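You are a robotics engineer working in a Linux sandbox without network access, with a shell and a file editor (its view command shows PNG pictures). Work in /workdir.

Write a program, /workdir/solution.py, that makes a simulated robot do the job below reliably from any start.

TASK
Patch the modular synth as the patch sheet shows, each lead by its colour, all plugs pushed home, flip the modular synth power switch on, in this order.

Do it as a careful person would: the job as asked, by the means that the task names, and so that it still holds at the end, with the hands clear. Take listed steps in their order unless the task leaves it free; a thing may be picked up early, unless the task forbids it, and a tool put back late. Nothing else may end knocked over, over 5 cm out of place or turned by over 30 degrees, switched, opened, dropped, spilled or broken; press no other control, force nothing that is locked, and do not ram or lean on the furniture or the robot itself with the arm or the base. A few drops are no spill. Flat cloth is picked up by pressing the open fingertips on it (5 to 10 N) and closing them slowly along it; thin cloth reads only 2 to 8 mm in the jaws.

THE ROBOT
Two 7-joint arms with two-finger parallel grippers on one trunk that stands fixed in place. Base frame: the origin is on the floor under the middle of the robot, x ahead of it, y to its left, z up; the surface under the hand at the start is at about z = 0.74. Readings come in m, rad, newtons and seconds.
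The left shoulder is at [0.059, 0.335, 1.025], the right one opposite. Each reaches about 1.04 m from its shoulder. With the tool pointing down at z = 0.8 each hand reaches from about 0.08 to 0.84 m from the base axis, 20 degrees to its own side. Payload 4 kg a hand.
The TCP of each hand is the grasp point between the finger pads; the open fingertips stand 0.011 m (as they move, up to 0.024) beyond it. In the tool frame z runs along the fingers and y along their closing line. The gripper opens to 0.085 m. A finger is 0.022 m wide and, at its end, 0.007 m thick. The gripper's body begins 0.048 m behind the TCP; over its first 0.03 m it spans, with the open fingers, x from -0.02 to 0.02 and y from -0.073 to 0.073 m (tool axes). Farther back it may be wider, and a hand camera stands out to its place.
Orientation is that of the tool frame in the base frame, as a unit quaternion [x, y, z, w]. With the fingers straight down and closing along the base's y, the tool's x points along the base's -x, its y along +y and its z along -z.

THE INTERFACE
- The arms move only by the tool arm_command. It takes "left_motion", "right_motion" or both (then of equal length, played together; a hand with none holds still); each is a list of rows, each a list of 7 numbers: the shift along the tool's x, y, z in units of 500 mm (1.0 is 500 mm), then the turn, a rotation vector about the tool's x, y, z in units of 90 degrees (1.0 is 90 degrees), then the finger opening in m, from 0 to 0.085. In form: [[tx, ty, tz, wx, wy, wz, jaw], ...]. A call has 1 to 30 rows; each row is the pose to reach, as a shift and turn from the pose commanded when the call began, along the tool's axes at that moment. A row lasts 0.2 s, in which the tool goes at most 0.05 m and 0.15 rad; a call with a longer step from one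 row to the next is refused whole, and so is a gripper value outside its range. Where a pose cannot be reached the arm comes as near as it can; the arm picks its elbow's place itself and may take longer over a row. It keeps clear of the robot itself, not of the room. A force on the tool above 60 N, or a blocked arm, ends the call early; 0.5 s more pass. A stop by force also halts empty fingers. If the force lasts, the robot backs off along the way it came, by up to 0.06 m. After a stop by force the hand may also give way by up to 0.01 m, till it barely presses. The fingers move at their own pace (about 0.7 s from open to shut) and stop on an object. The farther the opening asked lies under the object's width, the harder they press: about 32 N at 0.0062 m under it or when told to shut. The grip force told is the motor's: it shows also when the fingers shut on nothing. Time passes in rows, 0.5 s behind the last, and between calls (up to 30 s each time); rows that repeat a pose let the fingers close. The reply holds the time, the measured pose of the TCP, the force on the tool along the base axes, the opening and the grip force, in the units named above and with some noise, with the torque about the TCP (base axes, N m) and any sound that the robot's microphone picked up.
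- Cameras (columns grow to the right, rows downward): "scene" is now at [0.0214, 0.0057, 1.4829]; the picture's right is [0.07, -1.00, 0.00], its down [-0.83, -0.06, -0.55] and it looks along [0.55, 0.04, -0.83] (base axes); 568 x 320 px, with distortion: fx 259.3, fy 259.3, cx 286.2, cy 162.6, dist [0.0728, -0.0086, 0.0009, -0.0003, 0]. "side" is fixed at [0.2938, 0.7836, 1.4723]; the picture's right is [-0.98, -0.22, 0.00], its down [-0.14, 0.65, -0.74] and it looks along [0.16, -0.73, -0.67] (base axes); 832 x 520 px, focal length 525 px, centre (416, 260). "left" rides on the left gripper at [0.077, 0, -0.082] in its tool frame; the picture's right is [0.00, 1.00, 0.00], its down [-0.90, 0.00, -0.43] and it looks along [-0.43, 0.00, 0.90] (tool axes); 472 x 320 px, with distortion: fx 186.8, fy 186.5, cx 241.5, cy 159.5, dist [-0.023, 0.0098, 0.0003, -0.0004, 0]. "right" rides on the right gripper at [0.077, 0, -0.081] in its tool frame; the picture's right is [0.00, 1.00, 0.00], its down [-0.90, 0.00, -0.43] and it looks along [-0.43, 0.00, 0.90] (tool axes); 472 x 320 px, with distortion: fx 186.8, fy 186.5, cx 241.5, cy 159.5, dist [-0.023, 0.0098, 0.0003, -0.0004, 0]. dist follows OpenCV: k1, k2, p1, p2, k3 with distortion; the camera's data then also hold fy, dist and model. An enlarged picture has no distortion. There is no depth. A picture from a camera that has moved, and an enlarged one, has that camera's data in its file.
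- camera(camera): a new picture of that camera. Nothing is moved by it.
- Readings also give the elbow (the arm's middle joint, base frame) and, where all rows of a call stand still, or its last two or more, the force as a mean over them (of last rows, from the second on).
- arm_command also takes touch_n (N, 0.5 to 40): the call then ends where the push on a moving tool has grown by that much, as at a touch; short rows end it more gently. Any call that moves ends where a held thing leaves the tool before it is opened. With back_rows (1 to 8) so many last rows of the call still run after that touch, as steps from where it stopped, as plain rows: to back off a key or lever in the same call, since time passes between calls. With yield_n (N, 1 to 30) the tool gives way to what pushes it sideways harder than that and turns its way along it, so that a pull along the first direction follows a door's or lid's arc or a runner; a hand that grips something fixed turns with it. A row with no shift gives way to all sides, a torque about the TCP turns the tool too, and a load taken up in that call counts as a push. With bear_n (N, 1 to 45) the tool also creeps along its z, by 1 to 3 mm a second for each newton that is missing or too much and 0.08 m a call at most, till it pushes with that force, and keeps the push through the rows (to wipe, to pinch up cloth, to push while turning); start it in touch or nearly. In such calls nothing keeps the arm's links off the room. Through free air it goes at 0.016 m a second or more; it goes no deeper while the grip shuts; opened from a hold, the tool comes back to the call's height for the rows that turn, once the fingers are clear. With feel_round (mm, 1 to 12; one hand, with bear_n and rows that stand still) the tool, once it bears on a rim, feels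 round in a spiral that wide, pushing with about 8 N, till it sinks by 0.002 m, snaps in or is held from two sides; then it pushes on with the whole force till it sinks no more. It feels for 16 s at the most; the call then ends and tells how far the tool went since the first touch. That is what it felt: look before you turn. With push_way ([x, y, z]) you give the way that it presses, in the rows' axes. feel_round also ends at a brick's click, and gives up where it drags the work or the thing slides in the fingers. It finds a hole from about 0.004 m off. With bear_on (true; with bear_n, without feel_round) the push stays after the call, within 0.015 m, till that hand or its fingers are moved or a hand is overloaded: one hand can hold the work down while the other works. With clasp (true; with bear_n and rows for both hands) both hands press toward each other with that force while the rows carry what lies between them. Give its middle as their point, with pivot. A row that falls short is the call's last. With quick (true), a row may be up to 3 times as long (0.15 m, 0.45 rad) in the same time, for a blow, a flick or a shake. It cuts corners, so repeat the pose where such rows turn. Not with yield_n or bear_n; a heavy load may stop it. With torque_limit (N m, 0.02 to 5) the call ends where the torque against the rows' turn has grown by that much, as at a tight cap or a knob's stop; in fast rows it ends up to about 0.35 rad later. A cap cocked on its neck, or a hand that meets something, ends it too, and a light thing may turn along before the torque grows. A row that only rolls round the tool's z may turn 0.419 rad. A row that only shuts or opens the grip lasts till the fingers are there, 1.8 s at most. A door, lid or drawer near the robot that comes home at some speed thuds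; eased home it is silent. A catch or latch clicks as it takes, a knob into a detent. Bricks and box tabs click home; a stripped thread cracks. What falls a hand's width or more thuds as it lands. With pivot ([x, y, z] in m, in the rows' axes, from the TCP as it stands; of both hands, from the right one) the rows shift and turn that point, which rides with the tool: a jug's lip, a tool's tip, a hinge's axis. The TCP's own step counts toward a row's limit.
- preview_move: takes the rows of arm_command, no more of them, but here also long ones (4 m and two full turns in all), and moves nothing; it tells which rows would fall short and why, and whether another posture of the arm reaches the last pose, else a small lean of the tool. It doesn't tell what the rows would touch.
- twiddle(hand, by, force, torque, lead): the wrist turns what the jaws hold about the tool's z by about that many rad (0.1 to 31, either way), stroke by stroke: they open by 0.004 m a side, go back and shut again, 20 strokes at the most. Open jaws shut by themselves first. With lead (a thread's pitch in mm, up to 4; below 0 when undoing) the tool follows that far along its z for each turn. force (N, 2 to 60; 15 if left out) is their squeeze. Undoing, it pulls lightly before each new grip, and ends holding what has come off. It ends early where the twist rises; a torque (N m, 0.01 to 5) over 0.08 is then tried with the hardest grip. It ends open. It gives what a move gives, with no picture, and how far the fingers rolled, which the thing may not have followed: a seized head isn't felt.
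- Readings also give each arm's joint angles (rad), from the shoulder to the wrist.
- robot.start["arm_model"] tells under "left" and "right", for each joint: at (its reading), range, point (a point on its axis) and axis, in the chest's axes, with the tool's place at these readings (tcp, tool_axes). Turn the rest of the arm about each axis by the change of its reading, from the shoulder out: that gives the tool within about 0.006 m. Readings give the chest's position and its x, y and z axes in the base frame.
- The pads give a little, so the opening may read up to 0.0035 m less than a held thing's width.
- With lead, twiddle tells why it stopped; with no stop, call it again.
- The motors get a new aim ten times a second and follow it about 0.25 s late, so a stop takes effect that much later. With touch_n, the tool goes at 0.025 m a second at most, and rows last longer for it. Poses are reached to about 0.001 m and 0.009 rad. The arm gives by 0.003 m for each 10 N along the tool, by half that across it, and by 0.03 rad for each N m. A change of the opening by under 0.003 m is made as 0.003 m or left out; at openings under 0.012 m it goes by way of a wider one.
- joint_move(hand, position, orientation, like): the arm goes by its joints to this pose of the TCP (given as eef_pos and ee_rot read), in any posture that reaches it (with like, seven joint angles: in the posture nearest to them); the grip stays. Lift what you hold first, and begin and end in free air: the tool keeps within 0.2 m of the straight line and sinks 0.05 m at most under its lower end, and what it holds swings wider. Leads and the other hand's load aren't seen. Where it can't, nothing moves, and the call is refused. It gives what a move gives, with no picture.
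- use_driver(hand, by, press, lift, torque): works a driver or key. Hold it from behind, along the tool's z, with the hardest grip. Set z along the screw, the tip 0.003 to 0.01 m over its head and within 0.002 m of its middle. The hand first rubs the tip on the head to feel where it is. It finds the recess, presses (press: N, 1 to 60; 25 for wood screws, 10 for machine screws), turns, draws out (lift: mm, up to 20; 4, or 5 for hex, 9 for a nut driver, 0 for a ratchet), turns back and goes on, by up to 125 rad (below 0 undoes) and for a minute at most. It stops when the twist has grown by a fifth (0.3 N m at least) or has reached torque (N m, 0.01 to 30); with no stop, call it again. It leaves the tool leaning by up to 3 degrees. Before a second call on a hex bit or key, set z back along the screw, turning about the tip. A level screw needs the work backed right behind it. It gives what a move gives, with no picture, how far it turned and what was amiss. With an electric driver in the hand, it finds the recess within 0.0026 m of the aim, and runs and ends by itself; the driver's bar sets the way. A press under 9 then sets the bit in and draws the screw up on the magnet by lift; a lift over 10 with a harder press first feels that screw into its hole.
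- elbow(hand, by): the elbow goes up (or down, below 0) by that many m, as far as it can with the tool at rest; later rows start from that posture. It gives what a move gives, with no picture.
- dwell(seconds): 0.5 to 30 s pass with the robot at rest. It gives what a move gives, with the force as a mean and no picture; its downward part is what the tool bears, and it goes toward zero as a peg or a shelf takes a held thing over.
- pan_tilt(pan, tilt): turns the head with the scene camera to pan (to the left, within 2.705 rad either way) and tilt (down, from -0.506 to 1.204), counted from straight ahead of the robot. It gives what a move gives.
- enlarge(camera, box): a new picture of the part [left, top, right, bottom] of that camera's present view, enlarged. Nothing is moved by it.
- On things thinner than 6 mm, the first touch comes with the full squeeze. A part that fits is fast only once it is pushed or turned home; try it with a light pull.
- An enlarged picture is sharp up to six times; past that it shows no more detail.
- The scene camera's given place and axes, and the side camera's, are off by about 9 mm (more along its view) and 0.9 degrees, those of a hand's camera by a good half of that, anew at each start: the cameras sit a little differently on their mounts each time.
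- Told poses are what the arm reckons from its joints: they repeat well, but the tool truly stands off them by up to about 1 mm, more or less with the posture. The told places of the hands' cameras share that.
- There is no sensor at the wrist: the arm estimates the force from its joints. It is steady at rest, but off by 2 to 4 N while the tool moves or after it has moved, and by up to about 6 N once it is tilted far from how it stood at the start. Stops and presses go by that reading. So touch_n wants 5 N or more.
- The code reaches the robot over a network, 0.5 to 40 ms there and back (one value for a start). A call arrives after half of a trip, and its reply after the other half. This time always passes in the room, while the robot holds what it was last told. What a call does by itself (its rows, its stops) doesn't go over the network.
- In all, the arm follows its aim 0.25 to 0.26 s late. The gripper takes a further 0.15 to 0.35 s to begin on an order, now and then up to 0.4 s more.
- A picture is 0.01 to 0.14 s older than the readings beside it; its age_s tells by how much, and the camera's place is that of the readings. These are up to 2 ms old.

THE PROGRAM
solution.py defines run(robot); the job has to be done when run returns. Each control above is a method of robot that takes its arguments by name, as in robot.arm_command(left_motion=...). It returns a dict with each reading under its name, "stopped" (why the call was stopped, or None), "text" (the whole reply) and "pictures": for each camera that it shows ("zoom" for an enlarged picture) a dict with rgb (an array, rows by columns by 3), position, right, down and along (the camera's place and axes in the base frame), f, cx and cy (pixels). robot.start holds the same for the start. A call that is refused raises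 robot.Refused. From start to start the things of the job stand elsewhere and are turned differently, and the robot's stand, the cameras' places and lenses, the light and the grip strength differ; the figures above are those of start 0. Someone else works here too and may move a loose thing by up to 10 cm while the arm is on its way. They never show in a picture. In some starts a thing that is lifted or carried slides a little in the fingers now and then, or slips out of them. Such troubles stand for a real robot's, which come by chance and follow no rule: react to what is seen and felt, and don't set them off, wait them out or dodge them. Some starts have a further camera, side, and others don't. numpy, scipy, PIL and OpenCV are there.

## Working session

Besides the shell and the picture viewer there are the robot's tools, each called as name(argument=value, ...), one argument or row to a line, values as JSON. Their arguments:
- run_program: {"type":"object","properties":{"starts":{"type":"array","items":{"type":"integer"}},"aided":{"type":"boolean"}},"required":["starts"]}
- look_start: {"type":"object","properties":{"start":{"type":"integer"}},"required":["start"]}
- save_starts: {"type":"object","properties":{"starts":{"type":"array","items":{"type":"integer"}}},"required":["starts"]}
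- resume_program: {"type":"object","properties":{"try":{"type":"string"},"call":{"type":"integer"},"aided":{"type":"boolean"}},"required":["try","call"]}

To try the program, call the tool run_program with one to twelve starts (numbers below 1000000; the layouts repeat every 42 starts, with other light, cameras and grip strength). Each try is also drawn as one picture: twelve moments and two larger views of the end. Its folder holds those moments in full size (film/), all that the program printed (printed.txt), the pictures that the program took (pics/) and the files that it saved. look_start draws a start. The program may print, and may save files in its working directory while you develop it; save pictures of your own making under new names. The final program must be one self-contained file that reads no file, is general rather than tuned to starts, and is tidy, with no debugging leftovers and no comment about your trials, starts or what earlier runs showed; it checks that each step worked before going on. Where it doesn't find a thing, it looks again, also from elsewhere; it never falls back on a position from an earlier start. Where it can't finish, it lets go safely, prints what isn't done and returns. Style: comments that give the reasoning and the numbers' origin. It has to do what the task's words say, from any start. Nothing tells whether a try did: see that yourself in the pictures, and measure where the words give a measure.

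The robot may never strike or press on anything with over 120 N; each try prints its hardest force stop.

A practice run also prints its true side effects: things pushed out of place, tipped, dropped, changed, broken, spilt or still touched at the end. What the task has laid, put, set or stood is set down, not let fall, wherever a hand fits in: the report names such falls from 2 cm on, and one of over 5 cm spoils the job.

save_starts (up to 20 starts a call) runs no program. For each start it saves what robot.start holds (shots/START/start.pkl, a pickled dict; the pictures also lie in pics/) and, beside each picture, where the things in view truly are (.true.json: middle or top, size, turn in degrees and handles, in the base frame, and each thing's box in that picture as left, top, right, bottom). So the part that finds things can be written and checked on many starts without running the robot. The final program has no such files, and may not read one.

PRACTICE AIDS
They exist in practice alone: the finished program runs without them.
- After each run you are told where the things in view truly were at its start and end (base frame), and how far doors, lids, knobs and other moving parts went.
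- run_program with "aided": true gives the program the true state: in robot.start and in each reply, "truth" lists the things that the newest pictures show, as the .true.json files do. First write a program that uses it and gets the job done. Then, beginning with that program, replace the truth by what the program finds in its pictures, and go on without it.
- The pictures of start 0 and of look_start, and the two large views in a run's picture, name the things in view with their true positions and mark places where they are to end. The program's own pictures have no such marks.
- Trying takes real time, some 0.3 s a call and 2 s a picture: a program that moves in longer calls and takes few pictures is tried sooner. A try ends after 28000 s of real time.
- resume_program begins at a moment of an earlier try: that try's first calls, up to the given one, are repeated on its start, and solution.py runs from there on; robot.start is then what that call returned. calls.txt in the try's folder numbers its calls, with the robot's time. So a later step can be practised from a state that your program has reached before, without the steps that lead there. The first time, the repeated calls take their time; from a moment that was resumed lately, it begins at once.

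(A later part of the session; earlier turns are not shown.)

```bash
cd /workdir && cat src/80_lead.py
```

```text
# ---------------------------------------------------------------- one lead

HOVER = PIN + 0.016     # height of a plug's foot over the jack before it is lined up; its grip may be 12 mm out
LOOP = 0.165            # how high a plugged lead may arch over the panel: its plug and nearly half its cable
HANG = LOOP + 0.227     # of a held plug that points straight down, so that the other one dangles above those loops
PICK_GRIPS = ((40, False), (65, False), (90, False), (90, True), (65, True))    # degrees to the plug, flipped
Hold = namedtuple("Hold", "hand plug grip ahead skew jaw")


class Lead:
    """Brings one lead into its two jacks. One hand lifts it by a plug, the other catches the plug that then
    dangles, and each plugs its end in: a plug let go over the panel would land where no hand can take it."""

    def __init__(self, job, colour, jacks):
        self.job, self.eyes, self.room, self.colour = job, job.eyes, job.room, colour
        self.jacks = dict(zip(job.hands.values(), sorted(jacks)))   # the left hand serves the left jack
        self.sight = Sight(job, colour)
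        self.mounts = self.eyes.mounts

    def heading(self, hand, degrees):
        """A level direction, so many degrees from straight onto the panel, coming from the hand's own side."""
        return level(self.room.panel.yaw - hand.side * np.radians(degrees))

    def jack(self, hand):
        return self.room.panel.jack(self.jacks[hand])

    def close_on(self, hand, grip, least=0.0095):
        """The body is 11 mm across its flats and 12 mm across its corners; more means another lead's cable too."""
        hand.grip(0)
        log("gap", hand.gap, hand.read("finger_force"))
        if not least < hand.gap < 0.0135:
            raise Trouble("the fingers missed the plug")
        hand.held = grip

    # -- taking it up

    def hang_poses(self, hand, grip, degrees, start, farthest=0.6):
        """Up from start till the lead hangs free, then across to over its jacks, as far as the arms reach at that
        height. The plug leans by 10 degrees or more, so the cable leaves it towards the other hand and hangs there;
        the more it leans, the less cable its arch takes up, some 45 mm a radian."""
        ahead, lean = self.heading(hand, degrees), 0.8 * (np.arccos(grip.axis[2]) - GRIP_ANGLE) + np.radians(10)
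        over = np.mean([self.jack(each) for each in self.jacks], 0) - 0.06 * ahead
        poses = []
        for (x, y, _), limit in ((start, farthest), (over, 0.53)):
            foot = np.array([np.clip(x, 0.36, limit), np.clip(y, -0.45, 0.45), self.room.panel.origin[2] + HANG + 0.045 * lean])
            plug = Plug(foot, -np.cos(lean) * UP - np.sin(lean) * ahead)
            poses.append(pose_for(plug, grip, np.cos(lean) * ahead - np.sin(lean) * UP))
        return poses

    def hangs(self, hand, grip, start, and_insert):
        """Options (cost, poses) to hold the lead up; with and_insert they go on to the jack."""
        onward = self.insertions(hand, grip)[:2] if and_insert else [(0, [])]
        return [(cost + abs(degrees - 55) / 30 + 8 * (0.67 - farthest), self.hang_poses(hand, grip, degrees, start, farthest) + poses)
                for degrees in (55, 75, 35, 15) for farthest in (0.67, 0.6, 0.53) if farthest == 0.67 or farthest < start[0]
                for cost, poses, *_ in onward]

    def holds(self, hand, plug, awkward, grips=PICK_GRIPS, bare=0.008):
        """Options (cost, poses, Hold) to get the fingers round a loose plug. Next to the case only the steeper grips fit.
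        Awkward holds stand askew, which reaches further, or come at a raised plug from the side."""
        raised = plug.at(-BODY / 2)[2] > self.room.table + 0.009
        down = frame(plug.axis, -UP)[:, 0]
        ways = [(0, down, 0)]
        if awkward:
            ways += [(2 + 5 * abs(skew), down, skew) for skew in (-0.55, -0.3, 0.3, 0.55)]
            ways += [(abs(roll), turns(plug.axis, roll) @ down, 0) for roll in np.radians(np.r_[-150:0:30, 30:181:30]) if raised]
            ways += [(6, turns(plug.axis, roll) @ down, 0) for roll in (-0.3, 0.3) if not raised]
        options = []
        for (degrees, flipped), (cost, ahead, skew) in itertools.product(grips, ways):
            grip, jaw = grip_of(np.radians(degrees), PLUG_RADIUS - 0.001, flipped, bare), JAW_NARROW + 0.022 * abs(skew)
            pose = pose_for(plug, grip, ahead, skew)
            room = hand_room(self.room, [shifted(pose, 0.005 * raised * UP)], jaw)[0]       # fingertips may touch the panel
            come = [shifted(pose, -0.09 * ahead), shifted(pose, 0.005 * raised * UP)]
            if room > 0.002 and pose.R[2, 2] < -0.3 and hand.plan(come, alone_from=0):
                cost += flipped + 100 * max(0, 0.012 - room) + 4 * max(0, -hand.side * plug.foot[1])
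                options.append((cost, come, Hold(hand, plug, grip, ahead, skew, jaw)))
        return options

    def pick_options(self, hand, plug, crowding, awkward):
        """The grip that also inserts is best; the others come at the price of a second catch."""
        return [(cost + 25 * crowding + more + 5 * (not and_insert), come + [shifted(come[1], 0.06 * UP)] + onward, hold)
                for cost, come, hold in self.holds(hand, plug, awkward)
                for and_insert in {bool(self.insertions(hand, hold.grip)), False}
                for more, onward in self.hangs(hand, hold.grip, plug.foot, and_insert)]

    def choose_pick(self):
        """(first posture, Hold). Awkward ways are looked into only where the plain ones come dear or have failed."""
        found = self.sight.find_loose()
        for awkward in (self.job.troubles > 1, True):
            plans = [hand.best_plan([option for crowding, plug in found for option in self.pick_options(hand, plug, crowding, awkward)],
                                    alone_from=0) for hand in self.jacks]
            cost, postures, option = min(filter(None, plans), key=lambda plan: plan[0], default=(np.inf, None, None))
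            if awkward or cost < 15:
                break
        if not option:
            raise Trouble("no hand can get at the lead")
        log("pick", option[2].hand.name, cost, *option[2][1:])
        return postures[0], option[2]

    def take(self, posture, hold, least=0.0095, lightly=False):
        """From the posture over the plug, down onto it by the hand's own camera till the fingertips touch, and just clear again;
        or lightly, 5 mm clear of the table, unless what they touched was higher than that."""
        hand, plug, grip, ahead, skew, jaw = hold
        hand.grip(jaw)
        hand.fly(posture, other_idle=True)
        for height in (0.03, 0.012):
            plug = self.sight.look_again(hand, plug)
            pose = pose_for(plug, grip, ahead, skew)
            hand.slide(shifted(pose, -height * ahead))
        for touch in (5, 8):        # the force reading of a moving arm may feign the lighter touch
            hand.slide(shifted(pose, 0.005 * ahead), touch_n=touch)
            if (pose.p - hand.pose.p) @ ahead < 0.001:
                break
        log("touch", hand.pose.p - pose.p, bool(self.job.reading["stopped"]), hand.force)
        if (pose.p - hand.pose.p) @ ahead > 0.007 and plug.foot[2] < self.room.table + 0.009:
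            self.sweep_aside(hand, ahead)
            raise Trouble("another plug lay under a finger")
        clear = np.clip((hand.pose.p - pose.p) @ ahead + 0.002, 0.0015, 0.005) if lightly else 0.0015
        # Closing, the fingertips move forward by about 1 mm; but of a hand that leans sideways, the lower one rises.
        hand.nudge((min(0.002, (jaw / 2 - PLUG_RADIUS) * abs(pose.R[2, 1])) - clear) * ahead)
        self.close_on(hand, grip, least)

    def sweep_aside(self, hand, ahead):
        """Opening while it bears on a loose thing with some 5 N, a finger drags that out of the way."""
        hand.nudge(0.0015 * ahead)
        hand.grip_in_place(hand.jaw + 0.012 * np.arange(1, 5))
        hand.nudge(-0.025 * ahead)

    def pick(self):
        posture, hold = self.choose_pick()
        self.job.park(hold.hand.other)
        if self.colour in Snag(self.job).colours:
            self.job.free_leads()
            raise Trouble("the lead was caught under the sheet's stand")
        self.take(posture, hold)
        hold.hand.nudge(0.06 * UP, step=0.015)

    def hang(self, hand):
        start = hand.held.to_room(hand.pose).foot
        rise = [shifted(hand.pose, 0.1 * UP)] if abs(self.room.panel.local(start)[1]) < 0.1 and start[2] < self.room.table + 0.15 else []
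        for and_insert in (True, False):
            planned = hand.best_plan([(cost, rise + poses) for cost, poses in self.hangs(hand, hand.held, start, and_insert)],
                                     2, from_here=True, alone_from=len(rise) + 3)
            if planned:
                return hand.trace(planned[1][:steps_through([hand.pose] + planned[2][1])[1][len(rise) + 2] + 1])
        raise Trouble("the lead cannot be held up")

    def catch(self, hand):
        holder = hand.other
        self.job.call("dwell", seconds=3.5)     # the swing dies in about 5 s
        self.sight.check_grip(holder)
        near = holder.held.to_room(holder.pose).at(-BODY) + 0.055 * unit(holder.pose.R[:, 2] * [1, 1, 0]) - 0.26 * UP
        plug = self.sight.dangling(["scene", holder.name, hand.name], near, (0.075, 0.075, 0.06))
        if not plug:
            raise Trouble("the dangling plug is not to be seen")
        log("dangles", plug.at(-BODY / 2) - near)
        # Lower down the fingers would pinch a plugged lead's loop along with the plug, and pull that lead out.
        lift = (LOOP - self.room.panel.local(plug.foot)[2]) * UP
        if lift[2] > 0.008 and self.room.plugged and holder.plan([shifted(holder.pose, lift)], from_here=True):
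            holder.nudge(lift, step=0.005)
            plug = Plug(plug.foot + lift, plug.axis)
        # If the holder's own grip is no good for the jack, this hand will have to hold the lead up in its turn.
        onward = self.insertions(hand, FREE_GRIP)[:4] if self.can_insert(holder) else self.hangs(hand, FREE_GRIP, plug.foot, True)
        options = []
        for degrees, (cost, poses, *_) in itertools.product((75, 55, 95, 30), onward + [(10, [])]):
            ahead = self.heading(hand, degrees)
            pose = pose_for(plug, FREE_GRIP, ahead)
            options.append((cost + abs(degrees - 75) / 30, [shifted(pose, -0.07 * pose.R[:, 2]), pose, *poses], ahead))
        planned = hand.best_plan(options, alone_from=2)
        if not planned:
            raise Trouble("the dangling plug cannot be reached")
        ahead = planned[2][2]
        log("catch", hand.name, planned[0], ahead)
        self.room.dangling = plug.at(PIN)
        try:
            hand.fly(planned[1][0])
        finally:
            self.room.dangling = None
        hand.grip(0.036)
        pose = pose_for(self.sight.settled(["scene", hand.name], plug), FREE_GRIP, ahead)
        hand.slide(shifted(pose, -0.04 * pose.R[:, 2]))
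        hand.slide(pose, step=0.015)
        self.close_on(hand, FREE_GRIP)

    def let_dangle(self, hand):
        """The hands trade heights, and this one lets its plug go where it will hang, to catch it anew."""
        holder = hand.other
        start = holder.held.to_room(holder.pose).foot
        for and_insert in (True, False):
            for _, poses in self.job.ranked(self.hangs(holder, holder.held, start, and_insert))[:8]:
                if not holder.plan(poses, from_here=True, alone_from=0):
                    continue
                rise = holder.plan(poses[:2], from_here=True, alone_from=0)[1]
                for aside, drop in ((0.1, 0.17), (0.14, 0.13), (0.16, 0.08)):
                    low = poses[1].p - aside * self.heading(hand, 90) + 0.03 * self.heading(hand, 0) - drop * UP
                    step_back = shifted(hand.pose, -0.06 * self.heading(hand, 90))
                    sink = hand.plan([step_back, Pose(low, hand.pose.R)], from_here=True, alone_from=0)
                    if sink and self.move_in_turns((holder, hand), (rise, sink[1])):
                        log("let dangle", hand.name, aside)
                        return self.let_go(hand, 0.05)
        raise Trouble("the hands cannot trade heights")

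    def move_in_turns(self, hands, courses):
        turns = in_turns(hands, courses)
        for hand, postures in turns or []:
            hand.trace(postures)
        return bool(turns)

    def let_go(self, hand, jaw=JAW_NARROW):
        hand.held = None
        hand.grip(jaw)
        hand.nudge(-0.07 * hand.aim.R[:, 2], step=0.02)

    # -- bringing it to the jacks

    def stances(self, hand, grip, height):
        """(cost, pose, heading) with a plug so held at that height over the hand's jack, the clearest first."""
        jack, stances = self.jacks[hand], []
        others = [self.room.panel.jack(other) for other in self.room.plugged if other != jack]
        for degrees in range(-30, 121, 15):
            ahead = self.heading(hand, degrees)
            pose = pose_for(Plug(self.jack(hand) + height * UP, -UP), grip, ahead)
            if hand_room(self.room, [pose], 2 * PLUG_RADIUS, jack)[0] < 0.002 or not len(hand.chain.postures(pose)):
                continue
            # A plugged lead stands up from its plug for some 90 mm before it bends over.
            middles, radii = hand_outline(pose.p[None], pose.R[None], JAW_NARROW)
            cables = [(post_distance(middles, other, 0.11, 0.003) - radii).min() for other in others]
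            stances.append((abs(degrees - 60) / 45 + sum(60 * max(0, 0.025 - room) for room in cables), pose, ahead))
        return sorted(stances, key=lambda stance: stance[0])

    def insertions(self, hand, grip):
        """Options (cost, poses, heading) to bring the held plug down over its jack, and in till it stands by itself."""
        if not 15 < np.degrees(np.arctan2(grip.axis[0], grip.axis[2])) < 55:
            return []
        return [(cost, [shifted(pose, 0.14 * UP - 0.02 * ahead), shifted(pose, (HOVER - 0.006) * UP), pose], ahead)
                for cost, pose, ahead in self.stances(hand, grip, 0.006)]

    def can_insert(self, hand):
        """Not if the plug has slid so far that the pads have only its pin or cable."""
        return hand.gap > 0.009 and bool(hand.best_plan(self.insertions(hand, hand.held), 1, from_here=True, alone_from=0))

    def watch_posts(self, hand, worker_ahead):
        """Options (cost, poses) for the hand to look across the other's work, low, from in front of the case."""
        panel = self.room.panel
        jack = self.jack(hand.other)
        target, u = jack + 0.02 * UP, panel.local(jack)[0]
        options = []
        for aside, v, w, degrees in itertools.product((0.1, 0.13, 0.16), (-0.105, -0.135), (0.09, 0.125), (90, 70)):
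            ahead = self.heading(hand, degrees)
            pose = Pose(panel.place([u - hand.side * aside, v, w]), attitude(np.arctan2(ahead[1], ahead[0]), GRIP_ANGLE))
            lens = self.eyes.lens(hand.name, pose)
            sight, lines = unit((target - lens.p) * [1, 1, 0]), np.linspace(lens.p, target + [[-0.02], [0], [0.02]] * UP, 40, axis=1)[:, 8:]
            behind_plugs = sum(post_distance(lines[1], panel.jack(other), 0.06, 0.007).min() < 0.004 for other in self.room.plugged)
            middles, radii = hand_outline(pose.p[None], pose.R[None], JAW_NARROW)
            behind_fingers = (apart(lines, np.zeros(32), middles[0], radii) < 0.005).sum()
            # Two lines of sight tell most at right angles; a little more to the plug's front, the worker's fingers hide less.
            cost = 3 * behind_plugs + 1.5 * behind_fingers + 4 * (sight @ worker_ahead + 0.35) ** 2 + 10 * norm(target - lens.p) + 10 * w
            if len(hand.chain.postures(pose)):
                options.append((cost, [shifted(pose, (0.19 - w) * UP), pose]))
        return options

    def bring_both(self):
        """One plug to over its jack, the other hand to where it can watch. Gives the first hand."""
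        for hand in sorted(self.jacks, key=lambda hand: self.jacks[hand][1]):
            for cost, poses, ahead in self.job.ranked(self.insertions(hand, hand.held))[:5]:
                if not hand.plan(poses, from_here=True, alone_from=0):
                    continue
                course = hand.plan(poses[:2], from_here=True, alone_from=0)[1]
                for _, post in self.job.ranked(self.watch_posts(hand.other, ahead))[:12]:
                    watch = hand.other.plan(post, from_here=True, alone_from=0)
                    if watch and self.move_in_turns((hand, hand.other), (course, watch[1])):
                        log("bring", hand.name, cost, ahead, self.room.panel.local(post[-1].p))
                        return hand
        raise Trouble("the hands cannot bring the lead to its jacks")

    def bring_second(self, hand):
        """The hand that is free again goes to watch; where there is no short way to its post, by way of its parking place."""
        _, _, (_, poses, ahead) = hand.best_plan(self.insertions(hand, hand.held), from_here=True, alone_from=0)
        course = hand.plan(poses[:2], from_here=True, alone_from=0)[1]
        watcher, outlines = hand.other, arm_outline(hand.chain, course, hand.gap)

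        def makes_way(post):
            middles, radii = hand_outline(post.p[None], post.R[None], JAW_NARROW)
            return apart(*outlines, middles[0], radii).min() > 0.012

        posts = [(cost, post[1:]) for cost, post in self.watch_posts(watcher, ahead) if makes_way(post[1])]
        watch = watcher.best_plan(posts, from_here=True)
        log("second", hand.name, ahead, watch and self.room.panel.local(watch[2][1][-1].p))
        if watch:
            watcher.trace(watch[1])
            if hand.room_round(course).min() > 0:
                return hand.trace(course)
        self.job.withdraw(watcher)
        self.job.park(watcher)
        hand.trace(course)
        watch = watcher.best_plan(self.watch_posts(watcher, ahead))
        log("roundabout", watch and self.room.panel.local(watch[2][1][-1].p))
        if watch and self.job.attempt(watcher.fly, watch[1][0]):
            watcher.trace(watch[1])

    # -- plugging it in

    def measure(self, hand):
        """Whether the hands' cameras show the held plug plainly, and that plug counted from its jack."""
        plain = self.sight.in_hand(hand, self.job.hands, self.mounts)
        plug = hand.held.to_room(hand.pose)
        return plain, Plug(plug.foot - self.jack(hand), plug.axis)

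    def line_up(self, hand):
        """The pin upright and 5 mm over the jack. A jack takes a pin that is 1.8 mm off, and a last correction
        of under 3 mm comes true to well within that. If other views of the plug have not helped, feel has to do."""
        for turn in range(4):
            plain, plug = self.measure(hand)
            log("align", plain, plug.at(PIN) * 1e3, plug.axis)
            if not (plain or turn or self.job.troubles > 2):
                raise Trouble("the held plug is not plain to see")
            if not hand.correct(pose_for(Plug(self.jack(hand) + (PIN + 0.005) * UP, -UP), hand.held, hand.pose.R[:, 2])):
                hand.nudge(0.015 * UP)
                raise Trouble("the hand is hindered over the jack")
            if norm(plug.at(PIN)[:2]) + BODY * norm(plug.axis[:2]) < 0.003:
                return

    def entered(self, hand):
        """The height of the plug's foot if its pin is 3 mm or more down the hole, not on the nut or tipped over; else None."""
        plug = self.measure(hand)[1]
        log("height", plug.foot * 1e3, plug.axis)
        return plug.foot[2] if plug.foot[2] < PIN - 0.003 and norm(plug.foot[:2]) < 0.004 and norm(plug.axis[:2]) < 0.14 else None

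    def insert(self, hand):
        """The jack's spring is heard to snap behind the pin's tip when the plug is home."""
        jack, snaps = self.jacks[hand], self.job.heard["snap"]
        self.mounts = self.job.survey.register()
        self.line_up(hand)
        hand.nudge(-0.011 * UP, touch_n=7)      # the first 6 mm of the jack take about 3 N
        height = self.entered(hand)
        if height is None:
            hand.slide(hand.aim, rest=4, bear_n=12, feel_round=5, push_way=(-UP @ hand.aim.R).tolist())
            log("felt", self.job.reading["stopped"])
            height = self.entered(hand)
        home = self.job.heard["snap"] > snaps
        if height is None and not home:
            hand.nudge(0.02 * UP)
            raise Trouble("the pin does not find the jack")
        self.room.plugged[jack] = self.colour
        # From about 21 N the plug slides in the pads, and the hand sinks further than it: keep that off the panel.
        spare = hand_room(self.room, [hand.pose], hand.gap, jack)[0] - 0.001
        if home or hand.drive(-UP, min(height + 0.004, spare), 26, "snap"):
            self.job.home.add(jack)
        self.let_go(hand)

    def reach_for(self, hand, grip, height):
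        """The open fingers round the plug that stands in the hand's jack."""
        options = []
        for cost, pose, _ in self.stances(hand, grip, height):
            back = shifted(pose, -0.07 * pose.R[:, 2])
            options.append((cost + 2 * norm(turn_of(hand.pose.R.T @ pose.R)), [shifted(back, 0.11 * UP), back, pose]))
        planned = hand.best_plan([(cost, poses[1:]) for cost, poses in options if norm(poses[1].p - hand.pose.p) < 0.08],
                                 1, from_here=True, skip=self.jacks[hand])
        hand.grip(JAW_NARROW)
        if planned:
            hand.slide(planned[2][1][0])
        else:
            self.job.withdraw(hand)
            planned = hand.best_plan(options, skip=self.jacks[hand])
            if not planned:
                raise Trouble("the plug in the jack cannot be reached")
            hand.fly(planned[1][0])
            hand.trace(planned[1][:steps_through(planned[2][1])[1][1] + 1])
        hand.slide(planned[2][1][-1], step=0.015)

    def height(self, hand):
        """Of the plug that stands in the hand's jack; None if it is not there."""
        views = self.eyes.zooms(Plug(self.jack(hand), -UP).surroundings(0.04))
        for view in views:
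            view.remount(self.mounts[view.camera])
        heights = self.sight.standing(views, self.jacks[hand])
        return np.median(heights) if heights else None

    def press_home(self, hand):
        """Where friction alone would not carry the push, the pads bear on the plug's shoulder. No plug takes over 45 N."""
        jack = self.jacks[hand]
        if hand.held is not None:
            self.let_go(hand)
        height = self.height(hand)
        if height is None:
            del self.room.plugged[jack]
            return
        self.reach_for(hand, SHOULDER_GRIP, max(height, 0) + 0.002)     # a measured height may be 2 mm short
        hand.grip(0)
        log("shoulder", hand.gap)
        snapped = hand.gap > EMPTY and hand.drive(-UP, max(height, 0) + 0.009, 48, "snap")
        self.let_go(hand)
        if not snapped:
            height = self.height(hand)
            if height is None or height > 0.002:
                raise Trouble("the plug does not go home")
        self.job.home.add(jack)

    def unplug(self, hand):
        """The other plug is lost or badly held: begin anew from this one, whose place is known."""
        jack = self.jacks[hand]
        self.reach_for(hand, FREE_GRIP, 0)
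        self.close_on(hand, FREE_GRIP)
        if not hand.drive(UP, 0.012, 40, "pop"):
            self.let_go(hand)
            raise Trouble("the plug does not come out")
        self.job.pulled += 1
        self.job.home.remove(jack)
        del self.room.plugged[jack]
        hand.nudge(0.03 * UP, step=0.01)

    def lay_down(self):
        """Giving up: a lead that is in the air is laid along the front of the synth, not let fall."""
        holding = sorted((hand for hand in self.jacks if hand.held is not None), key=lambda hand: hand.pose.p[2])
        for hand in holding:
            if hand is holding[-1] and not any(jack in self.room.plugged for jack in self.jacks.values()):
                self.job.park(hand.other)
                options = []
                for aside, degrees in itertools.product((0.25, 0.15, 0.32), (90, 60, 120, -90)):
                    foot = self.room.panel.place([0.05 - hand.side * aside, -0.14, 0.012 - PANEL_HEIGHT])
                    pose = pose_for(Plug(foot, -self.heading(hand, degrees)), hand.held, -UP)
                    options.append((len(options), [shifted(pose, 0.25 * UP), pose]))
                planned = hand.best_plan(options, 1, from_here=True)
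                if planned:
                    hand.trace(planned[1])
            self.let_go(hand)
            self.job.withdraw(hand)

    # -- the whole

    def step(self):
        holding = [hand for hand in self.jacks if hand.held is not None]
        to_go = [hand for hand, jack in self.jacks.items() if jack not in self.room.plugged]
        proud = [hand for hand, jack in self.jacks.items() if hand not in to_go and jack not in self.job.home]
        if proud:
            self.press_home(proud[0])
        elif len(to_go) == 1:
            hand = to_go[0]
            if hand.held is None or not self.can_insert(hand):
                return self.unplug(hand.other)
            self.bring_second(hand)
            checkpoint(self.job, "insert2")  #DEV
            self.insert(hand)
        elif not holding:
            self.pick()
        elif len(holding) == 1:
            self.hang(holding[0])
            checkpoint(self.job, "hung")  #DEV
            self.catch(holding[0].other)
        else:
            for hand in holding:
                self.sight.check_grip(hand)
                if not self.can_insert(hand):
                    return self.let_dangle(hand)
            self.job.survey.follow_synth()
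            first = self.bring_both()
            checkpoint(self.job, "insert1")  #DEV
            self.insert(first)

    def patch(self):
        """Each step goes by what the hands hold and what is plugged, so after a trouble it just goes on from there."""
        self.job.troubles = 0
        for _ in range(40):     # a lead takes four steps if all goes well
            if self.job.home.issuperset(self.jacks.values()) or self.job.troubles > TRIES or self.colour in self.job.caught:
                break
            checkpoint(self.job, self.colour)  #DEV
            if not self.job.attempt(self.step):
                self.job.troubles += 1
                self.job.attempt(self.job.collect_hands)
        self.job.attempt(self.lay_down)
        for hand in self.jacks:
            if hand.held is not None:
                self.job.attempt(self.let_go, hand)
            self.job.attempt(self.job.withdraw, hand)
```

```bash
cd /workdir && cat src/00_head.py src/40_hand.py src/30_room.py
```

```text
"""Patch the modular synth as its patch sheet shows, then switch it on."""

import copy
import itertools
from collections import Counter, namedtuple
from functools import cached_property

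import cv2
import numpy as np
from scipy import ndimage
from scipy.optimize import least_squares, linear_sum_assignment
from scipy.spatial.distance import cdist
from scipy.spatial.transform import Rotation

TABLE_Z = 0.74          # as given; replaced by the panel's measured height less PANEL_HEIGHT
JOINT_MARGIN = 0.08     # rad kept from every joint's end
TRIES = 6               # troubles borne with one lead before it is given up

# The synth's make, in m, in panel axes: u to the right, v away from the player, w up,
# from the middle of the third module's face plate.
PITCH = 0.058                       # from module to module
ROWS = (0.012, -0.023, -0.058)      # v of the three jacks of a module
PLATE = (0.02875, 0.0835)           # half sides of a face plate; plates 0, 2 and 4 are white
PANEL_HEIGHT = 0.062                # over the table
CASE = [((-0.166, -0.089, -0.07), (0.268, 0.089, 0.0)),     # the box and its two wooden cheeks
        ((-0.166, -0.092, -0.07), (-0.151, 0.092, 0.005)), ((0.253, -0.092, -0.07), (0.268, 0.092, 0.005))]
KNOB_V, KNOB_HEIGHT, KNOB_RADIUS = 0.054, 0.022, 0.011
ROCKER, LAMP = (0.222, -0.031), (0.222, 0.02)

# The patch sheet: about A3, leaning back on its stand. Its drawing has the panel's 6 x 3 jacks on a regular grid,
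# given here in shares of its width (from the left) and height (from below).
SHEET = (0.42, 0.30)
SHEET_FOOT = 0.005      # its lower edge over the table
SHEET_BERTH = 0.012     # kept from it, as its place is known less well than the panel's
SHEET_LEAN = np.radians(30)
SHEET_COLUMNS = 0.107 + 0.1562 * np.arange(6)
SHEET_ROWS = 0.702 - 0.14 * np.arange(3)

# A plug, measured from its foot, where the pin leaves the eight-sided body.
PIN, BODY, RELIEF = 0.014, 0.03, 0.008
PIN_RADIUS, PLUG_RADIUS = 0.00175, 0.0056
CABLE = 0.29

# Tints (see View.tints) of the colours that leads come in, and of what lies behind them.
COLOURS = {"red": (0.74, 0.36), "orange": (0.44, 0.83), "yellow": (0.12, 0.8), "green": (-0.47, 0.08),
           "blue": (-0.29, -0.66), "purple": (0.31, -0.46), "pink": (0.49, 0.0)}
BACKDROPS = {"wood": (0.21, 0.42), "dim room": (0.03, -0.36)}
WARMER = np.array([0.38, 0.92])     # the way a tint shifts from the room's bluish light to the lamp's


class Trouble(Exception):
    """A step did not work out; the caller may try another way."""


# ---------------------------------------------------------------- one hand

class Hand:
    """Moves one arm. Long moves go by joints, in postures planned here; short ones go straight."""

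    def __init__(self, job, name):
        self.job, self.name, self.side = job, name, 1 if name == "left" else -1
        start = job.reading
        self.chain = Chain(start["arm_model"][name], np.array(start["chest position"]), np.array(start["chest axes"]))
        self.aim = self.pose
        self.jaw = min(self.gap, JAW_WIDE)
        self.other = None
        self.held = None        # the plug between the fingers, in tool axes

    def read(self, what):
        return self.job.reading[f"{self.name}_{what}"]

    @property
    def pose(self):
        return Pose(np.array(self.read("eef_pos")), Rotation.from_quat(self.read("ee_rot")).as_matrix())

    @property
    def q(self):
        return np.array(self.read("joint angles"))

    @property
    def gap(self):
        return self.read("finger_gap")

    @property
    def force(self):
        return np.array(self.read("ft_force"))

    def outline(self):
        middles, radii = arm_outline(self.chain, self.q[None], self.gap)
        return middles[0], radii

    def room_round(self, q, loops=False, alone=False, skip=None):
        """Least room round the arm in each posture; the other arm counts as 12 mm stouter than it is."""
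        middles, radii = arm_outline(self.chain, q, max(self.gap, JAW_NARROW))
        room = self.job.room.clearance(middles, radii, loops, skip)
        return room if alone else np.minimum(room, apart(middles, radii, *self.other.outline()) - 0.012)

    # -- straight moves

    def rows(self, pose, step, jaw):
        shift, turn = self.aim.R.T @ (pose.p - self.aim.p), turn_of(self.aim.R.T @ pose.R)
        n = min(26, int(max(norm(shift) / step, norm(turn) / 0.12)) + 1)
        return [[*(shift * k / n / 0.5).tolist(), *(turn * k / n / (np.pi / 2)).tolist(), float(jaw)] for k in range(1, n + 1)]

    def slide(self, pose, step=0.03, jaw=None, rest=0, **options):
        """Straight to the pose, then so many rows at rest. Tells whether it got there unstopped."""
        self.jaw = self.jaw if jaw is None else jaw
        rows = self.rows(pose, step, self.jaw)
        reply = self.job.call("arm_command", **{f"{self.name}_motion": rows + rows[-1:] * rest}, **options)
        short = bool(reply["stopped"]) or "out of reach" in reply["text"]
        self.aim = self.pose if short or "bear_n" in options else pose
        if self.jaw == 0:
            self.check_hold()
        return not short

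    def nudge(self, by, **options):
        return self.slide(shifted(self.aim, by), **options)

    def correct(self, goal):
        """From the measured pose to the goal: what the arm stands off its aim stays the same over a short way."""
        return self.slide(Pose(goal.p + self.aim.p - self.pose.p, goal.R @ self.pose.R.T @ self.aim.R), step=0.01, touch_n=20)

    def grip(self, jaw):
        self.slide(self.aim, jaw=jaw, rest=2)

    def grip_in_place(self, jaws):
        """Through these openings, while the hand makes up for the fingertips' swing."""
        for jaw in jaws:
            self.nudge((fingertip(self.jaw) - fingertip(jaw)) * self.aim.R[:, 2], jaw=jaw, rest=2)

    def drive(self, way, travel, force, sound):
        """Push or pull along way till the sound is heard, within that travel and force; then take the load off.
        Under load the arm gives by some 0.7 mm and 1.2 mrad a newton, enough to cock a pin in its jack,
        so each step of 3 mm also sets the measured pose back on its line. Tells whether the sound came."""
        start, unloaded, before = self.pose, self.force, self.job.heard[sound]
        for _ in range(25):
            off = start.p - self.pose.p
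            self.slide(Pose(self.aim.p + off + (0.003 - off @ way) * way, start.R @ self.pose.R.T @ self.aim.R), 0.0015, rest=2)
            log("push", (self.pose.p - start.p) @ way * 1e3, self.force, self.job.heard[sound] - before)
            if self.job.heard[sound] > before or (self.pose.p - start.p) @ way > travel or (unloaded - self.force) @ way > force:
                break
        self.slide(self.pose)
        return self.job.heard[sound] > before

    # -- moves by joints

    def swing(self, q):
        """To the posture q, all joints together; in pieces, since the robot refuses wide swings."""
        begin = self.q
        pieces = int(abs(q - begin).max() / 1.3) + 1
        for k in range(1, pieces + 1):
            self.joint_step(begin + (q - begin) * k / pieces)

    def joint_step(self, q, halvings=2):
        p, rot = (a[0] for a in self.chain.forward(q[None])[:2])
        try:
            reply = self.job.call("joint_move", hand=self.name, position=p.tolist(),
                                  orientation=Rotation.from_matrix(rot).as_quat().tolist(), like=q.tolist())
        except Trouble:
            if not halvings:
                raise
            self.joint_step((self.q + q) / 2, halvings - 1)
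            return self.joint_step(q, halvings - 1)
        self.aim = self.pose if reply["stopped"] else Pose(p, rot)
        if reply["stopped"] and norm(self.pose.p - p) > 0.01:
            raise Trouble(f"the {self.name} arm was stopped ({reply['stopped']})")

    def way_to(self, goal):
        """Postures that lead the empty hand to the posture goal, over the things on the table; None if there are none."""
        begin, table = self.q, self.job.room.table

        def spare(q):
            """Room to spare: to solid things, to the leads' loops, and to the bench, which holds things that
            are not modelled, so that the arm had better stay high and near the work."""
            middles = arm_outline(self.chain, q, self.gap)[0]
            bench = np.minimum(middles[..., 2] - table - 0.17, np.minimum(0.9 - abs(middles[..., 1]), middles[..., 0] + 0.25))
            return np.c_[self.room_round(q) - 0.02, self.room_round(q, loops=True) - 0.01, bench.min(1)]

        ends = np.array([begin, goal])
        places, short = self.chain.forward(ends)[0], np.minimum(spare(ends), 0) - 0.004

        def clear(a, b):
            # Where an end of the way is short of room, so may be the postures near it.
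            q = np.linspace(a, b, int(abs(b - a).max() / 0.06) + 2)
            away = norm(self.chain.forward(q)[0][:, None] - places)[..., None]
            return (spare(q) > np.minimum((short + [0.08, 0.2, 0.2] * away).min(1), 0)).all()

        if clear(begin, goal):
            return [goal]
        # Else grow ways from both ends through ever wider scattered postures, till one posture joins both.
        trees = [[begin]], [[goal]]
        for spread in np.linspace(0.1, 1.0, 500):
            via = begin + self.job.random.random() * (goal - begin) + self.job.random.normal(0, spread, 7)
            if self.chain.margin(via) < JOINT_MARGIN or not clear(via, via):
                continue
            links = []
            for tree in trees:
                nearest = [tree[0]] + sorted(tree[1:], key=lambda way: norm(way[-1] - via))[:2]
                links.append(next((way for way in nearest if clear(way[-1], via)), None))
                tree += [links[-1] + [via]] if links[-1] else []
            if all(links):
                return links[0][1:] + [via] + links[1][::-1]
        return None

    def plan(self, poses, from_here=False, alone_from=99, skip=None, load=(0, 0, 0)):
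        """Postures for a run of poses, begun in the present posture or else in any: (cost, postures) or None.
        From the pose numbered alone_from on, the other arm is taken to have made way."""
        steps, marks = steps_through([self.pose] * from_here + poses)
        shared = marks[alone_from] if alone_from < len(marks) else len(steps)

        def free(q, k):
            return self.room_round(q, alone=k >= shared, skip=skip) > 0.002

        if from_here:
            return thread(self.chain, steps, free, load, self.q[None])
        first = self.chain.postures(steps[0])
        if not len(first):
            return None
        first = first[free(first, 0)]
        return thread(self.chain, steps, free, load, first, 0.25 * abs(first - self.q).max(-1) + strain(self.chain, first, load))

    def best_plan(self, options, enough=3, **how):
        """Of options (cost, poses, ...), cheapest first, the best of the first few that can be done,
        as (cost, postures, option); None if none can."""
        plans = []
        for option in self.job.ranked(options)[:60]:
            planned = self.plan(option[1], **how)
            if planned:
                plans.append((option[0] + planned[0], planned[1], option))
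            if len(plans) == enough:
                break
        return min(plans, key=lambda plan: plan[0], default=None)

    def fly(self, posture, other_idle=False):
        """Empty-handed to the posture. An idle other hand is sent further aside if need be."""
        way = self.way_to(posture)
        if not way and other_idle:
            self.job.park(self.other, 0.46)
            way = self.way_to(posture)
        if not way:
            raise Trouble(f"the {self.name} hand has no clear way")
        for q in way:
            self.swing(q)

    def fly_to(self, poses):
        """Empty-handed to the first of these poses that can be reached."""
        planned = self.best_plan([(k, [pose]) for k, pose in enumerate(poses)], enough=1)
        if not planned:
            raise Trouble(f"the {self.name} hand cannot get there")
        self.fly(planned[1][0])

    def trace(self, postures):
        """Along planned postures (the first is the present one), leaving out those that lie on the way anyhow."""
        p, rot = self.chain.forward(postures)[:2]

        def direct(i, j):
            way_p, way_rot = self.chain.forward(np.linspace(postures[i], postures[j], j - i + 1))[:2]
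            return (abs(postures[j] - postures[i]).max() < 1.0 and norm(way_p - p[i:j + 1]).max() < 0.012
                    and (way_rot * rot[i:j + 1]).sum((1, 2)).min() > 2.98)

        i = 0
        while i < len(postures) - 1:
            i = max([i + 1] + [j for j in range(i + 2, len(postures)) if direct(i, j)])
            self.joint_step(postures[i])
            self.check_hold()
            self.other.check_hold()

    def check_hold(self):
        if self.held is not None and self.gap < EMPTY:
            self.held = None
            raise Trouble(f"the plug slipped from the {self.name} hand")


# ---------------------------------------------------------------- obstacles and routes

class Panel:
    """Where the synth's front panel lies."""

    def __init__(self, origin, yaw):
        self.origin, self.yaw = np.array(origin), yaw
        self.axes = np.array([level(yaw - np.pi / 2), level(yaw), UP])

    def place(self, uvw):
        return self.origin + np.asarray(uvw) @ self.axes

    def local(self, points):
        return (points - self.origin) @ self.axes.T

    def jack(self, jack):
        column, row = jack
        return self.place([(column - 2) * PITCH, ROWS[row], 0.001])


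def box_distance(points, low, high):
    out = np.maximum(np.asarray(low) - points, points - np.asarray(high))
    return norm(np.maximum(out, 0)) + np.minimum(out.max(-1), 0)


def post_distance(points, foot, height, radius):
    rel = points - foot
    rel[..., 2] -= np.clip(rel[..., 2], 0, height - radius)
    return norm(rel) - radius


def fingertip(gap):
    """How far the fingertips stand beyond the TCP: they swing on 57.5 mm links, from 11 mm (open) to 24 mm."""
    return np.sqrt(0.0575 ** 2 - (gap / 2 - 0.0057) ** 2) - 0.033


FINGER_BALLS = 10


def hand_balls(gap):
    """The hand's outline as balls (x, y, z, radius) in tool axes; the first FINGER_BALLS are the fingers."""
    h, tip = gap / 2, fingertip(gap)
    paired = [(x, h + 0.007, tip - back, 0.007) for x in (-0.004, 0.004) for back in (0.007, 0.019)]
    paired += [(0, h + 0.006, tip - 0.033, 0.012), (0, h + 0.022, tip - 0.049, 0.013),
               (0, 0.038 + 0.58 * h, -0.045 - 0.4 * h, 0.012), (0, 0.053 + 0.15 * h, -0.066 - 0.5 * h, 0.013),
               (0, 0.012 + h / 2, -0.045, 0.02), (0, 0.025, -0.08, 0.024), (0.06, 0.026, -0.152, 0.025)]
    single = [(0, 0, -z, 0.041) for z in (0.125, 0.165, 0.21, 0.26)]
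    single += [(-0.043, 0, -0.097, 0.022), (0.083, 0, -0.099, 0.021), (0.055, 0, -0.113, 0.012), (0.06, 0, -0.152, 0.025)]
    return np.array([(x, side * y, z, r) for x, y, z, r in paired for side in (1, -1)] + single)


def hand_outline(p, rot, gap):
    balls = hand_balls(gap)
    return p[:, None] + balls[:, :3] @ rot.transpose(0, 2, 1), balls[:, 3]


def arm_outline(chain, q, gap):
    """Middles and radii of balls round hand, forearm and upper arm, for each row of q."""
    p, rot, joints, _ = chain.forward(q)
    middles, radii = hand_outline(p, rot, gap)
    share = np.linspace(0, 1, 7)[:-1, None]
    links = [joints[:, a, None] * (1 - share) + joints[:, b, None] * share for a, b in ((5, 3), (3, 1))]
    return np.concatenate([middles, *links], 1), np.r_[radii, np.full(12, 0.058)]


class Room:
    """What the arms must keep off."""

    def __init__(self):
        self.panel = None
        self.sheet = None       # (middle of the lower edge, axes: along it, up its face, out of its face)
        self.plugged = {}       # jack -> colour
        self.dangling = None    # the tip of a plug that hangs from a hand
        self.berth = SHEET_BERTH

    @property
    def table(self):
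        return TABLE_Z if self.panel is None else self.panel.origin[2] - PANEL_HEIGHT

    def clearance(self, middles, radii, loops=False, skip=None):
        """Least room round each set of balls. Fingers may come down to the table. With loops, the air
        that leads arch or hang through counts too; skip is what is meant to be touched: a jack's plug or the sheet."""
        room = middles[..., 2] - self.table
        room[:, :FINGER_BALLS] += 0.02
        room = np.minimum(room, post_distance(middles, (0, 0, TABLE_Z), 0.85, 0.07))    # the head's mast
        for side in (-1, 1):                                                            # the arms' pedestals
            room[:, :-9] = np.minimum(room[:, :-9], post_distance(middles[:, :-9], (0.06, 0.33 * side, TABLE_Z), 0.35, 0.065))
        if self.panel is not None:
            local = self.panel.local(middles)
            room = np.min([room, *(box_distance(local, *box) for box in CASE)], 0)
            posts = [((c - 2) * PITCH, KNOB_V, KNOB_HEIGHT + 0.004, KNOB_RADIUS) for c in range(6)]
            posts += [((c - 2) * PITCH, ROWS[r], 0.042, 0.006) for c, r in self.plugged if (c, r) != skip]
            posts += [(ROCKER[0], ROCKER[1] + v, 0.017, 0.011) for v in (-0.009, 0.009)]
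            for u, v, height, radius in posts:
                room = np.minimum(room, post_distance(local, (u, v, 0), height, radius))
            if loops and self.plugged:
                room = np.minimum(room, box_distance(local, (-0.15, -0.08, 0), (0.21, 0.12, 0.16)))
        if loops and self.dangling is not None:
            room = np.minimum(room, post_distance(middles, self.dangling, 0.3, 0.012))
        if self.sheet is not None:
            local = (middles - self.sheet[0]) @ self.sheet[1].T
            stand = box_distance(local, (-SHEET[0] / 2, 0, -0.2), (SHEET[0] / 2, SHEET[1], 0))
            room = np.minimum(room, stand + (0.012 if skip == "sheet" else -self.berth))
        return (room - radii).min(-1)


def apart(middles, radii, other_middles, other_radii):
    """Least distance from each set of balls to one other set."""
    gaps = cdist(middles.reshape(-1, 3), other_middles) - other_radii
    return (gaps.min(1).reshape(len(middles), len(radii)) - radii).min(-1)


def strain(chain, q, load):
    """What speaks against a posture: joints near their ends, a low elbow, a straight wrist or shoulder,
    and a long lever for a heavy load in the given direction, since the wrist's joints give way at 9 N m."""
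    tcp, _, joints, axes = chain.forward(q)
    lever = abs((np.cross(tcp[:, None] - joints, load) * axes).sum(-1))[:, 4:6].max(1)
    return (6 * np.maximum(0, 0.3 - chain.margin(q)) + 5 * np.maximum(0, 1.22 - joints[:, 3, 2]) + 40 * np.maximum(0, lever - 0.22)
            + 3 * np.maximum(0, 0.45 - q[:, 3]) + 2 * np.maximum(0, 0.25 - abs(q[:, 5])) + 2 * np.maximum(0, 0.2 - abs(q[:, 1])))


def steps_through(poses):
    """The poses with others put in, 6 cm or 0.3 rad apart at most, and where the given ones stand in that list."""
    steps, marks = [poses[0]], [0]
    for a, b in zip(poses, poses[1:]):
        n = int(max(norm(b.p - a.p) / 0.06, norm(turn_of(a.R.T @ b.R)) / 0.3)) + 1
        steps += [between(a, b, k / n) for k in range(1, n + 1)]
        marks.append(len(steps) - 1)
    return steps, marks


def thread(chain, steps, free, load, first, first_cost=None):
    """Cheapest run of postures through the steps that begins with one of first (dynamic programming).
    free(q, k) tells which postures are clear at step k. Gives (cost, postures), or None."""
    cost = np.zeros(len(first)) if first_cost is None else first_cost
    layers, links = [first], []
    for k, pose in enumerate(steps[1:], 1):
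        before, q = layers[-1], chain.postures(pose)
        if not len(q) or not len(before):
            return None
        q = q[free(q, k)]
        travel = norm(q[None] - before[:, None])
        i, j = np.nonzero(travel < 1.8)
        if not len(i):
            return None
        # Two postures follow one another only if the tool stays on its way half way between them.
        half = between(steps[k - 1], pose, 0.5)
        p, rot = chain.forward((before[i] + q[j]) / 2)[:2]
        keep = (norm(p - half.p) < 0.012) & ((rot * half.R).sum((1, 2)) > 2.99)
        total = np.full(travel.shape, np.inf)
        total[i[keep], j[keep]] = (cost[:, None] + 0.3 * travel + 0.3 * travel ** 2)[i[keep], j[keep]]
        alive = np.isfinite(total.min(0))
        if not alive.any():
            return None
        layers.append(q[alive])
        links.append(total.argmin(0)[alive])
        cost = total.min(0)[alive] + strain(chain, q[alive], load) * (1.0 if k == len(steps) - 1 else 0.15)
    if not len(cost):
        return None
    index = [int(cost.argmin())]
    for link in links[::-1]:
        index.append(link[index[-1]])
    return cost.min(), np.array([layer[i] for layer, i in zip(layers, index[::-1])])
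```

```bash
cd /workdir && cat st2.py; export OMP_NUM_THREADS=1; python st2.py 059 060; ls -d runs/060* 2>/dev/null || ls | head -80
```

```text
import sys,re,glob
# per insertion: watcher post, agree, outcome
for run in sys.argv[1:]:
  for d in sorted(glob.glob(f'runs/{run}_start*')):
    L=open(d+'/log.txt').read().split('\n'); out=[];cur=None
    cal=[l for l in L if 'calibrated' in l][0].split('calibrated')[1][:26]
    for l in L:
        w=l.split()
        if len(w)<4: continue
        k=w[3]
        if k=='=====': col=w[4][:2]
        if k in('bring','second'):
            cur=[col+w[4][0].upper()+('1' if k=='bring' else '2')+('-NONE' if 'None' in l else ''),[],'']; out.append(cur)
        elif k in('pick','catch','let','LAMP'): cur=None
        elif cur and k=='in_hand':
            a=eval(re.findall(r'\[[\d, ]+\]',l)[-1]); cur[1].append(min(a) if len(a)>1 else -1)
        elif cur and k in('felt','TROUBLE','shoulder'): cur[2]+=k[0].upper()
    print(d[5:],cal,' '.join(f"{a}:{b[0] if b else ''}{c}" for a,b,c in out if 'NONE' in a or c or (b and b[0]<6)))
059_start220  [0.4617 0.0532 0.8021] -0 piR1:22F yeL1:5
059_start222  [0.5194 0.0508 0.8005] -0 grR2:22F blR1:19F blL2:24F puR1:22F piR1:21F
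059_start223  [0.4042 0.0547 0.8013] -0 blR1:18F puR1:25F puL2-NONE:31 yeL1:4
059_start227  [0.5086 0.0214 0.8011] 0. blR1:14F yeL1:6F
059_start23  [0.5114 0.0487 0.8008] -0 blL2:23F
059_start231  [0.506  0.1316 0.8025] 0. 
059_start232  [ 0.4643 -0.0039  0.8017] yeL1:3
059_start234  [0.5131 0.0384 0.8052] -0 piL2:27F yeL1:10F
059_start236  [0.5586 0.0023 0.8018] -0 yeR2:9F
059_start240  [0.565  0.0159 0.8029] 0. 
059_start3  [ 0.4981 -0.0316  0.8013] yeL1:10FT
059_start38  [0.4679 0.1251 0.8033] -0 
060_start23  [0.5115 0.0486 0.8011] -0 
060_start3  [ 0.4982 -0.0317  0.8019] 
060_start45  [ 0.4974 -0.0308  0.7994] 
060_start50  [ 0.5133 -0.0319  0.8031] piR1:24F
060_start61  [ 0.3987 -0.0388  0.8039] 
060_start65  [0.5105 0.0487 0.8011] -0 
060_start80  [0.4678 0.1263 0.8015] -0 
060_start87  [ 0.5001 -0.0314  0.8037] 
runs/060_start23
runs/060_start3
runs/060_start45
runs/060_start50
runs/060_start61
runs/060_start65
runs/060_start80
runs/060_start87
```

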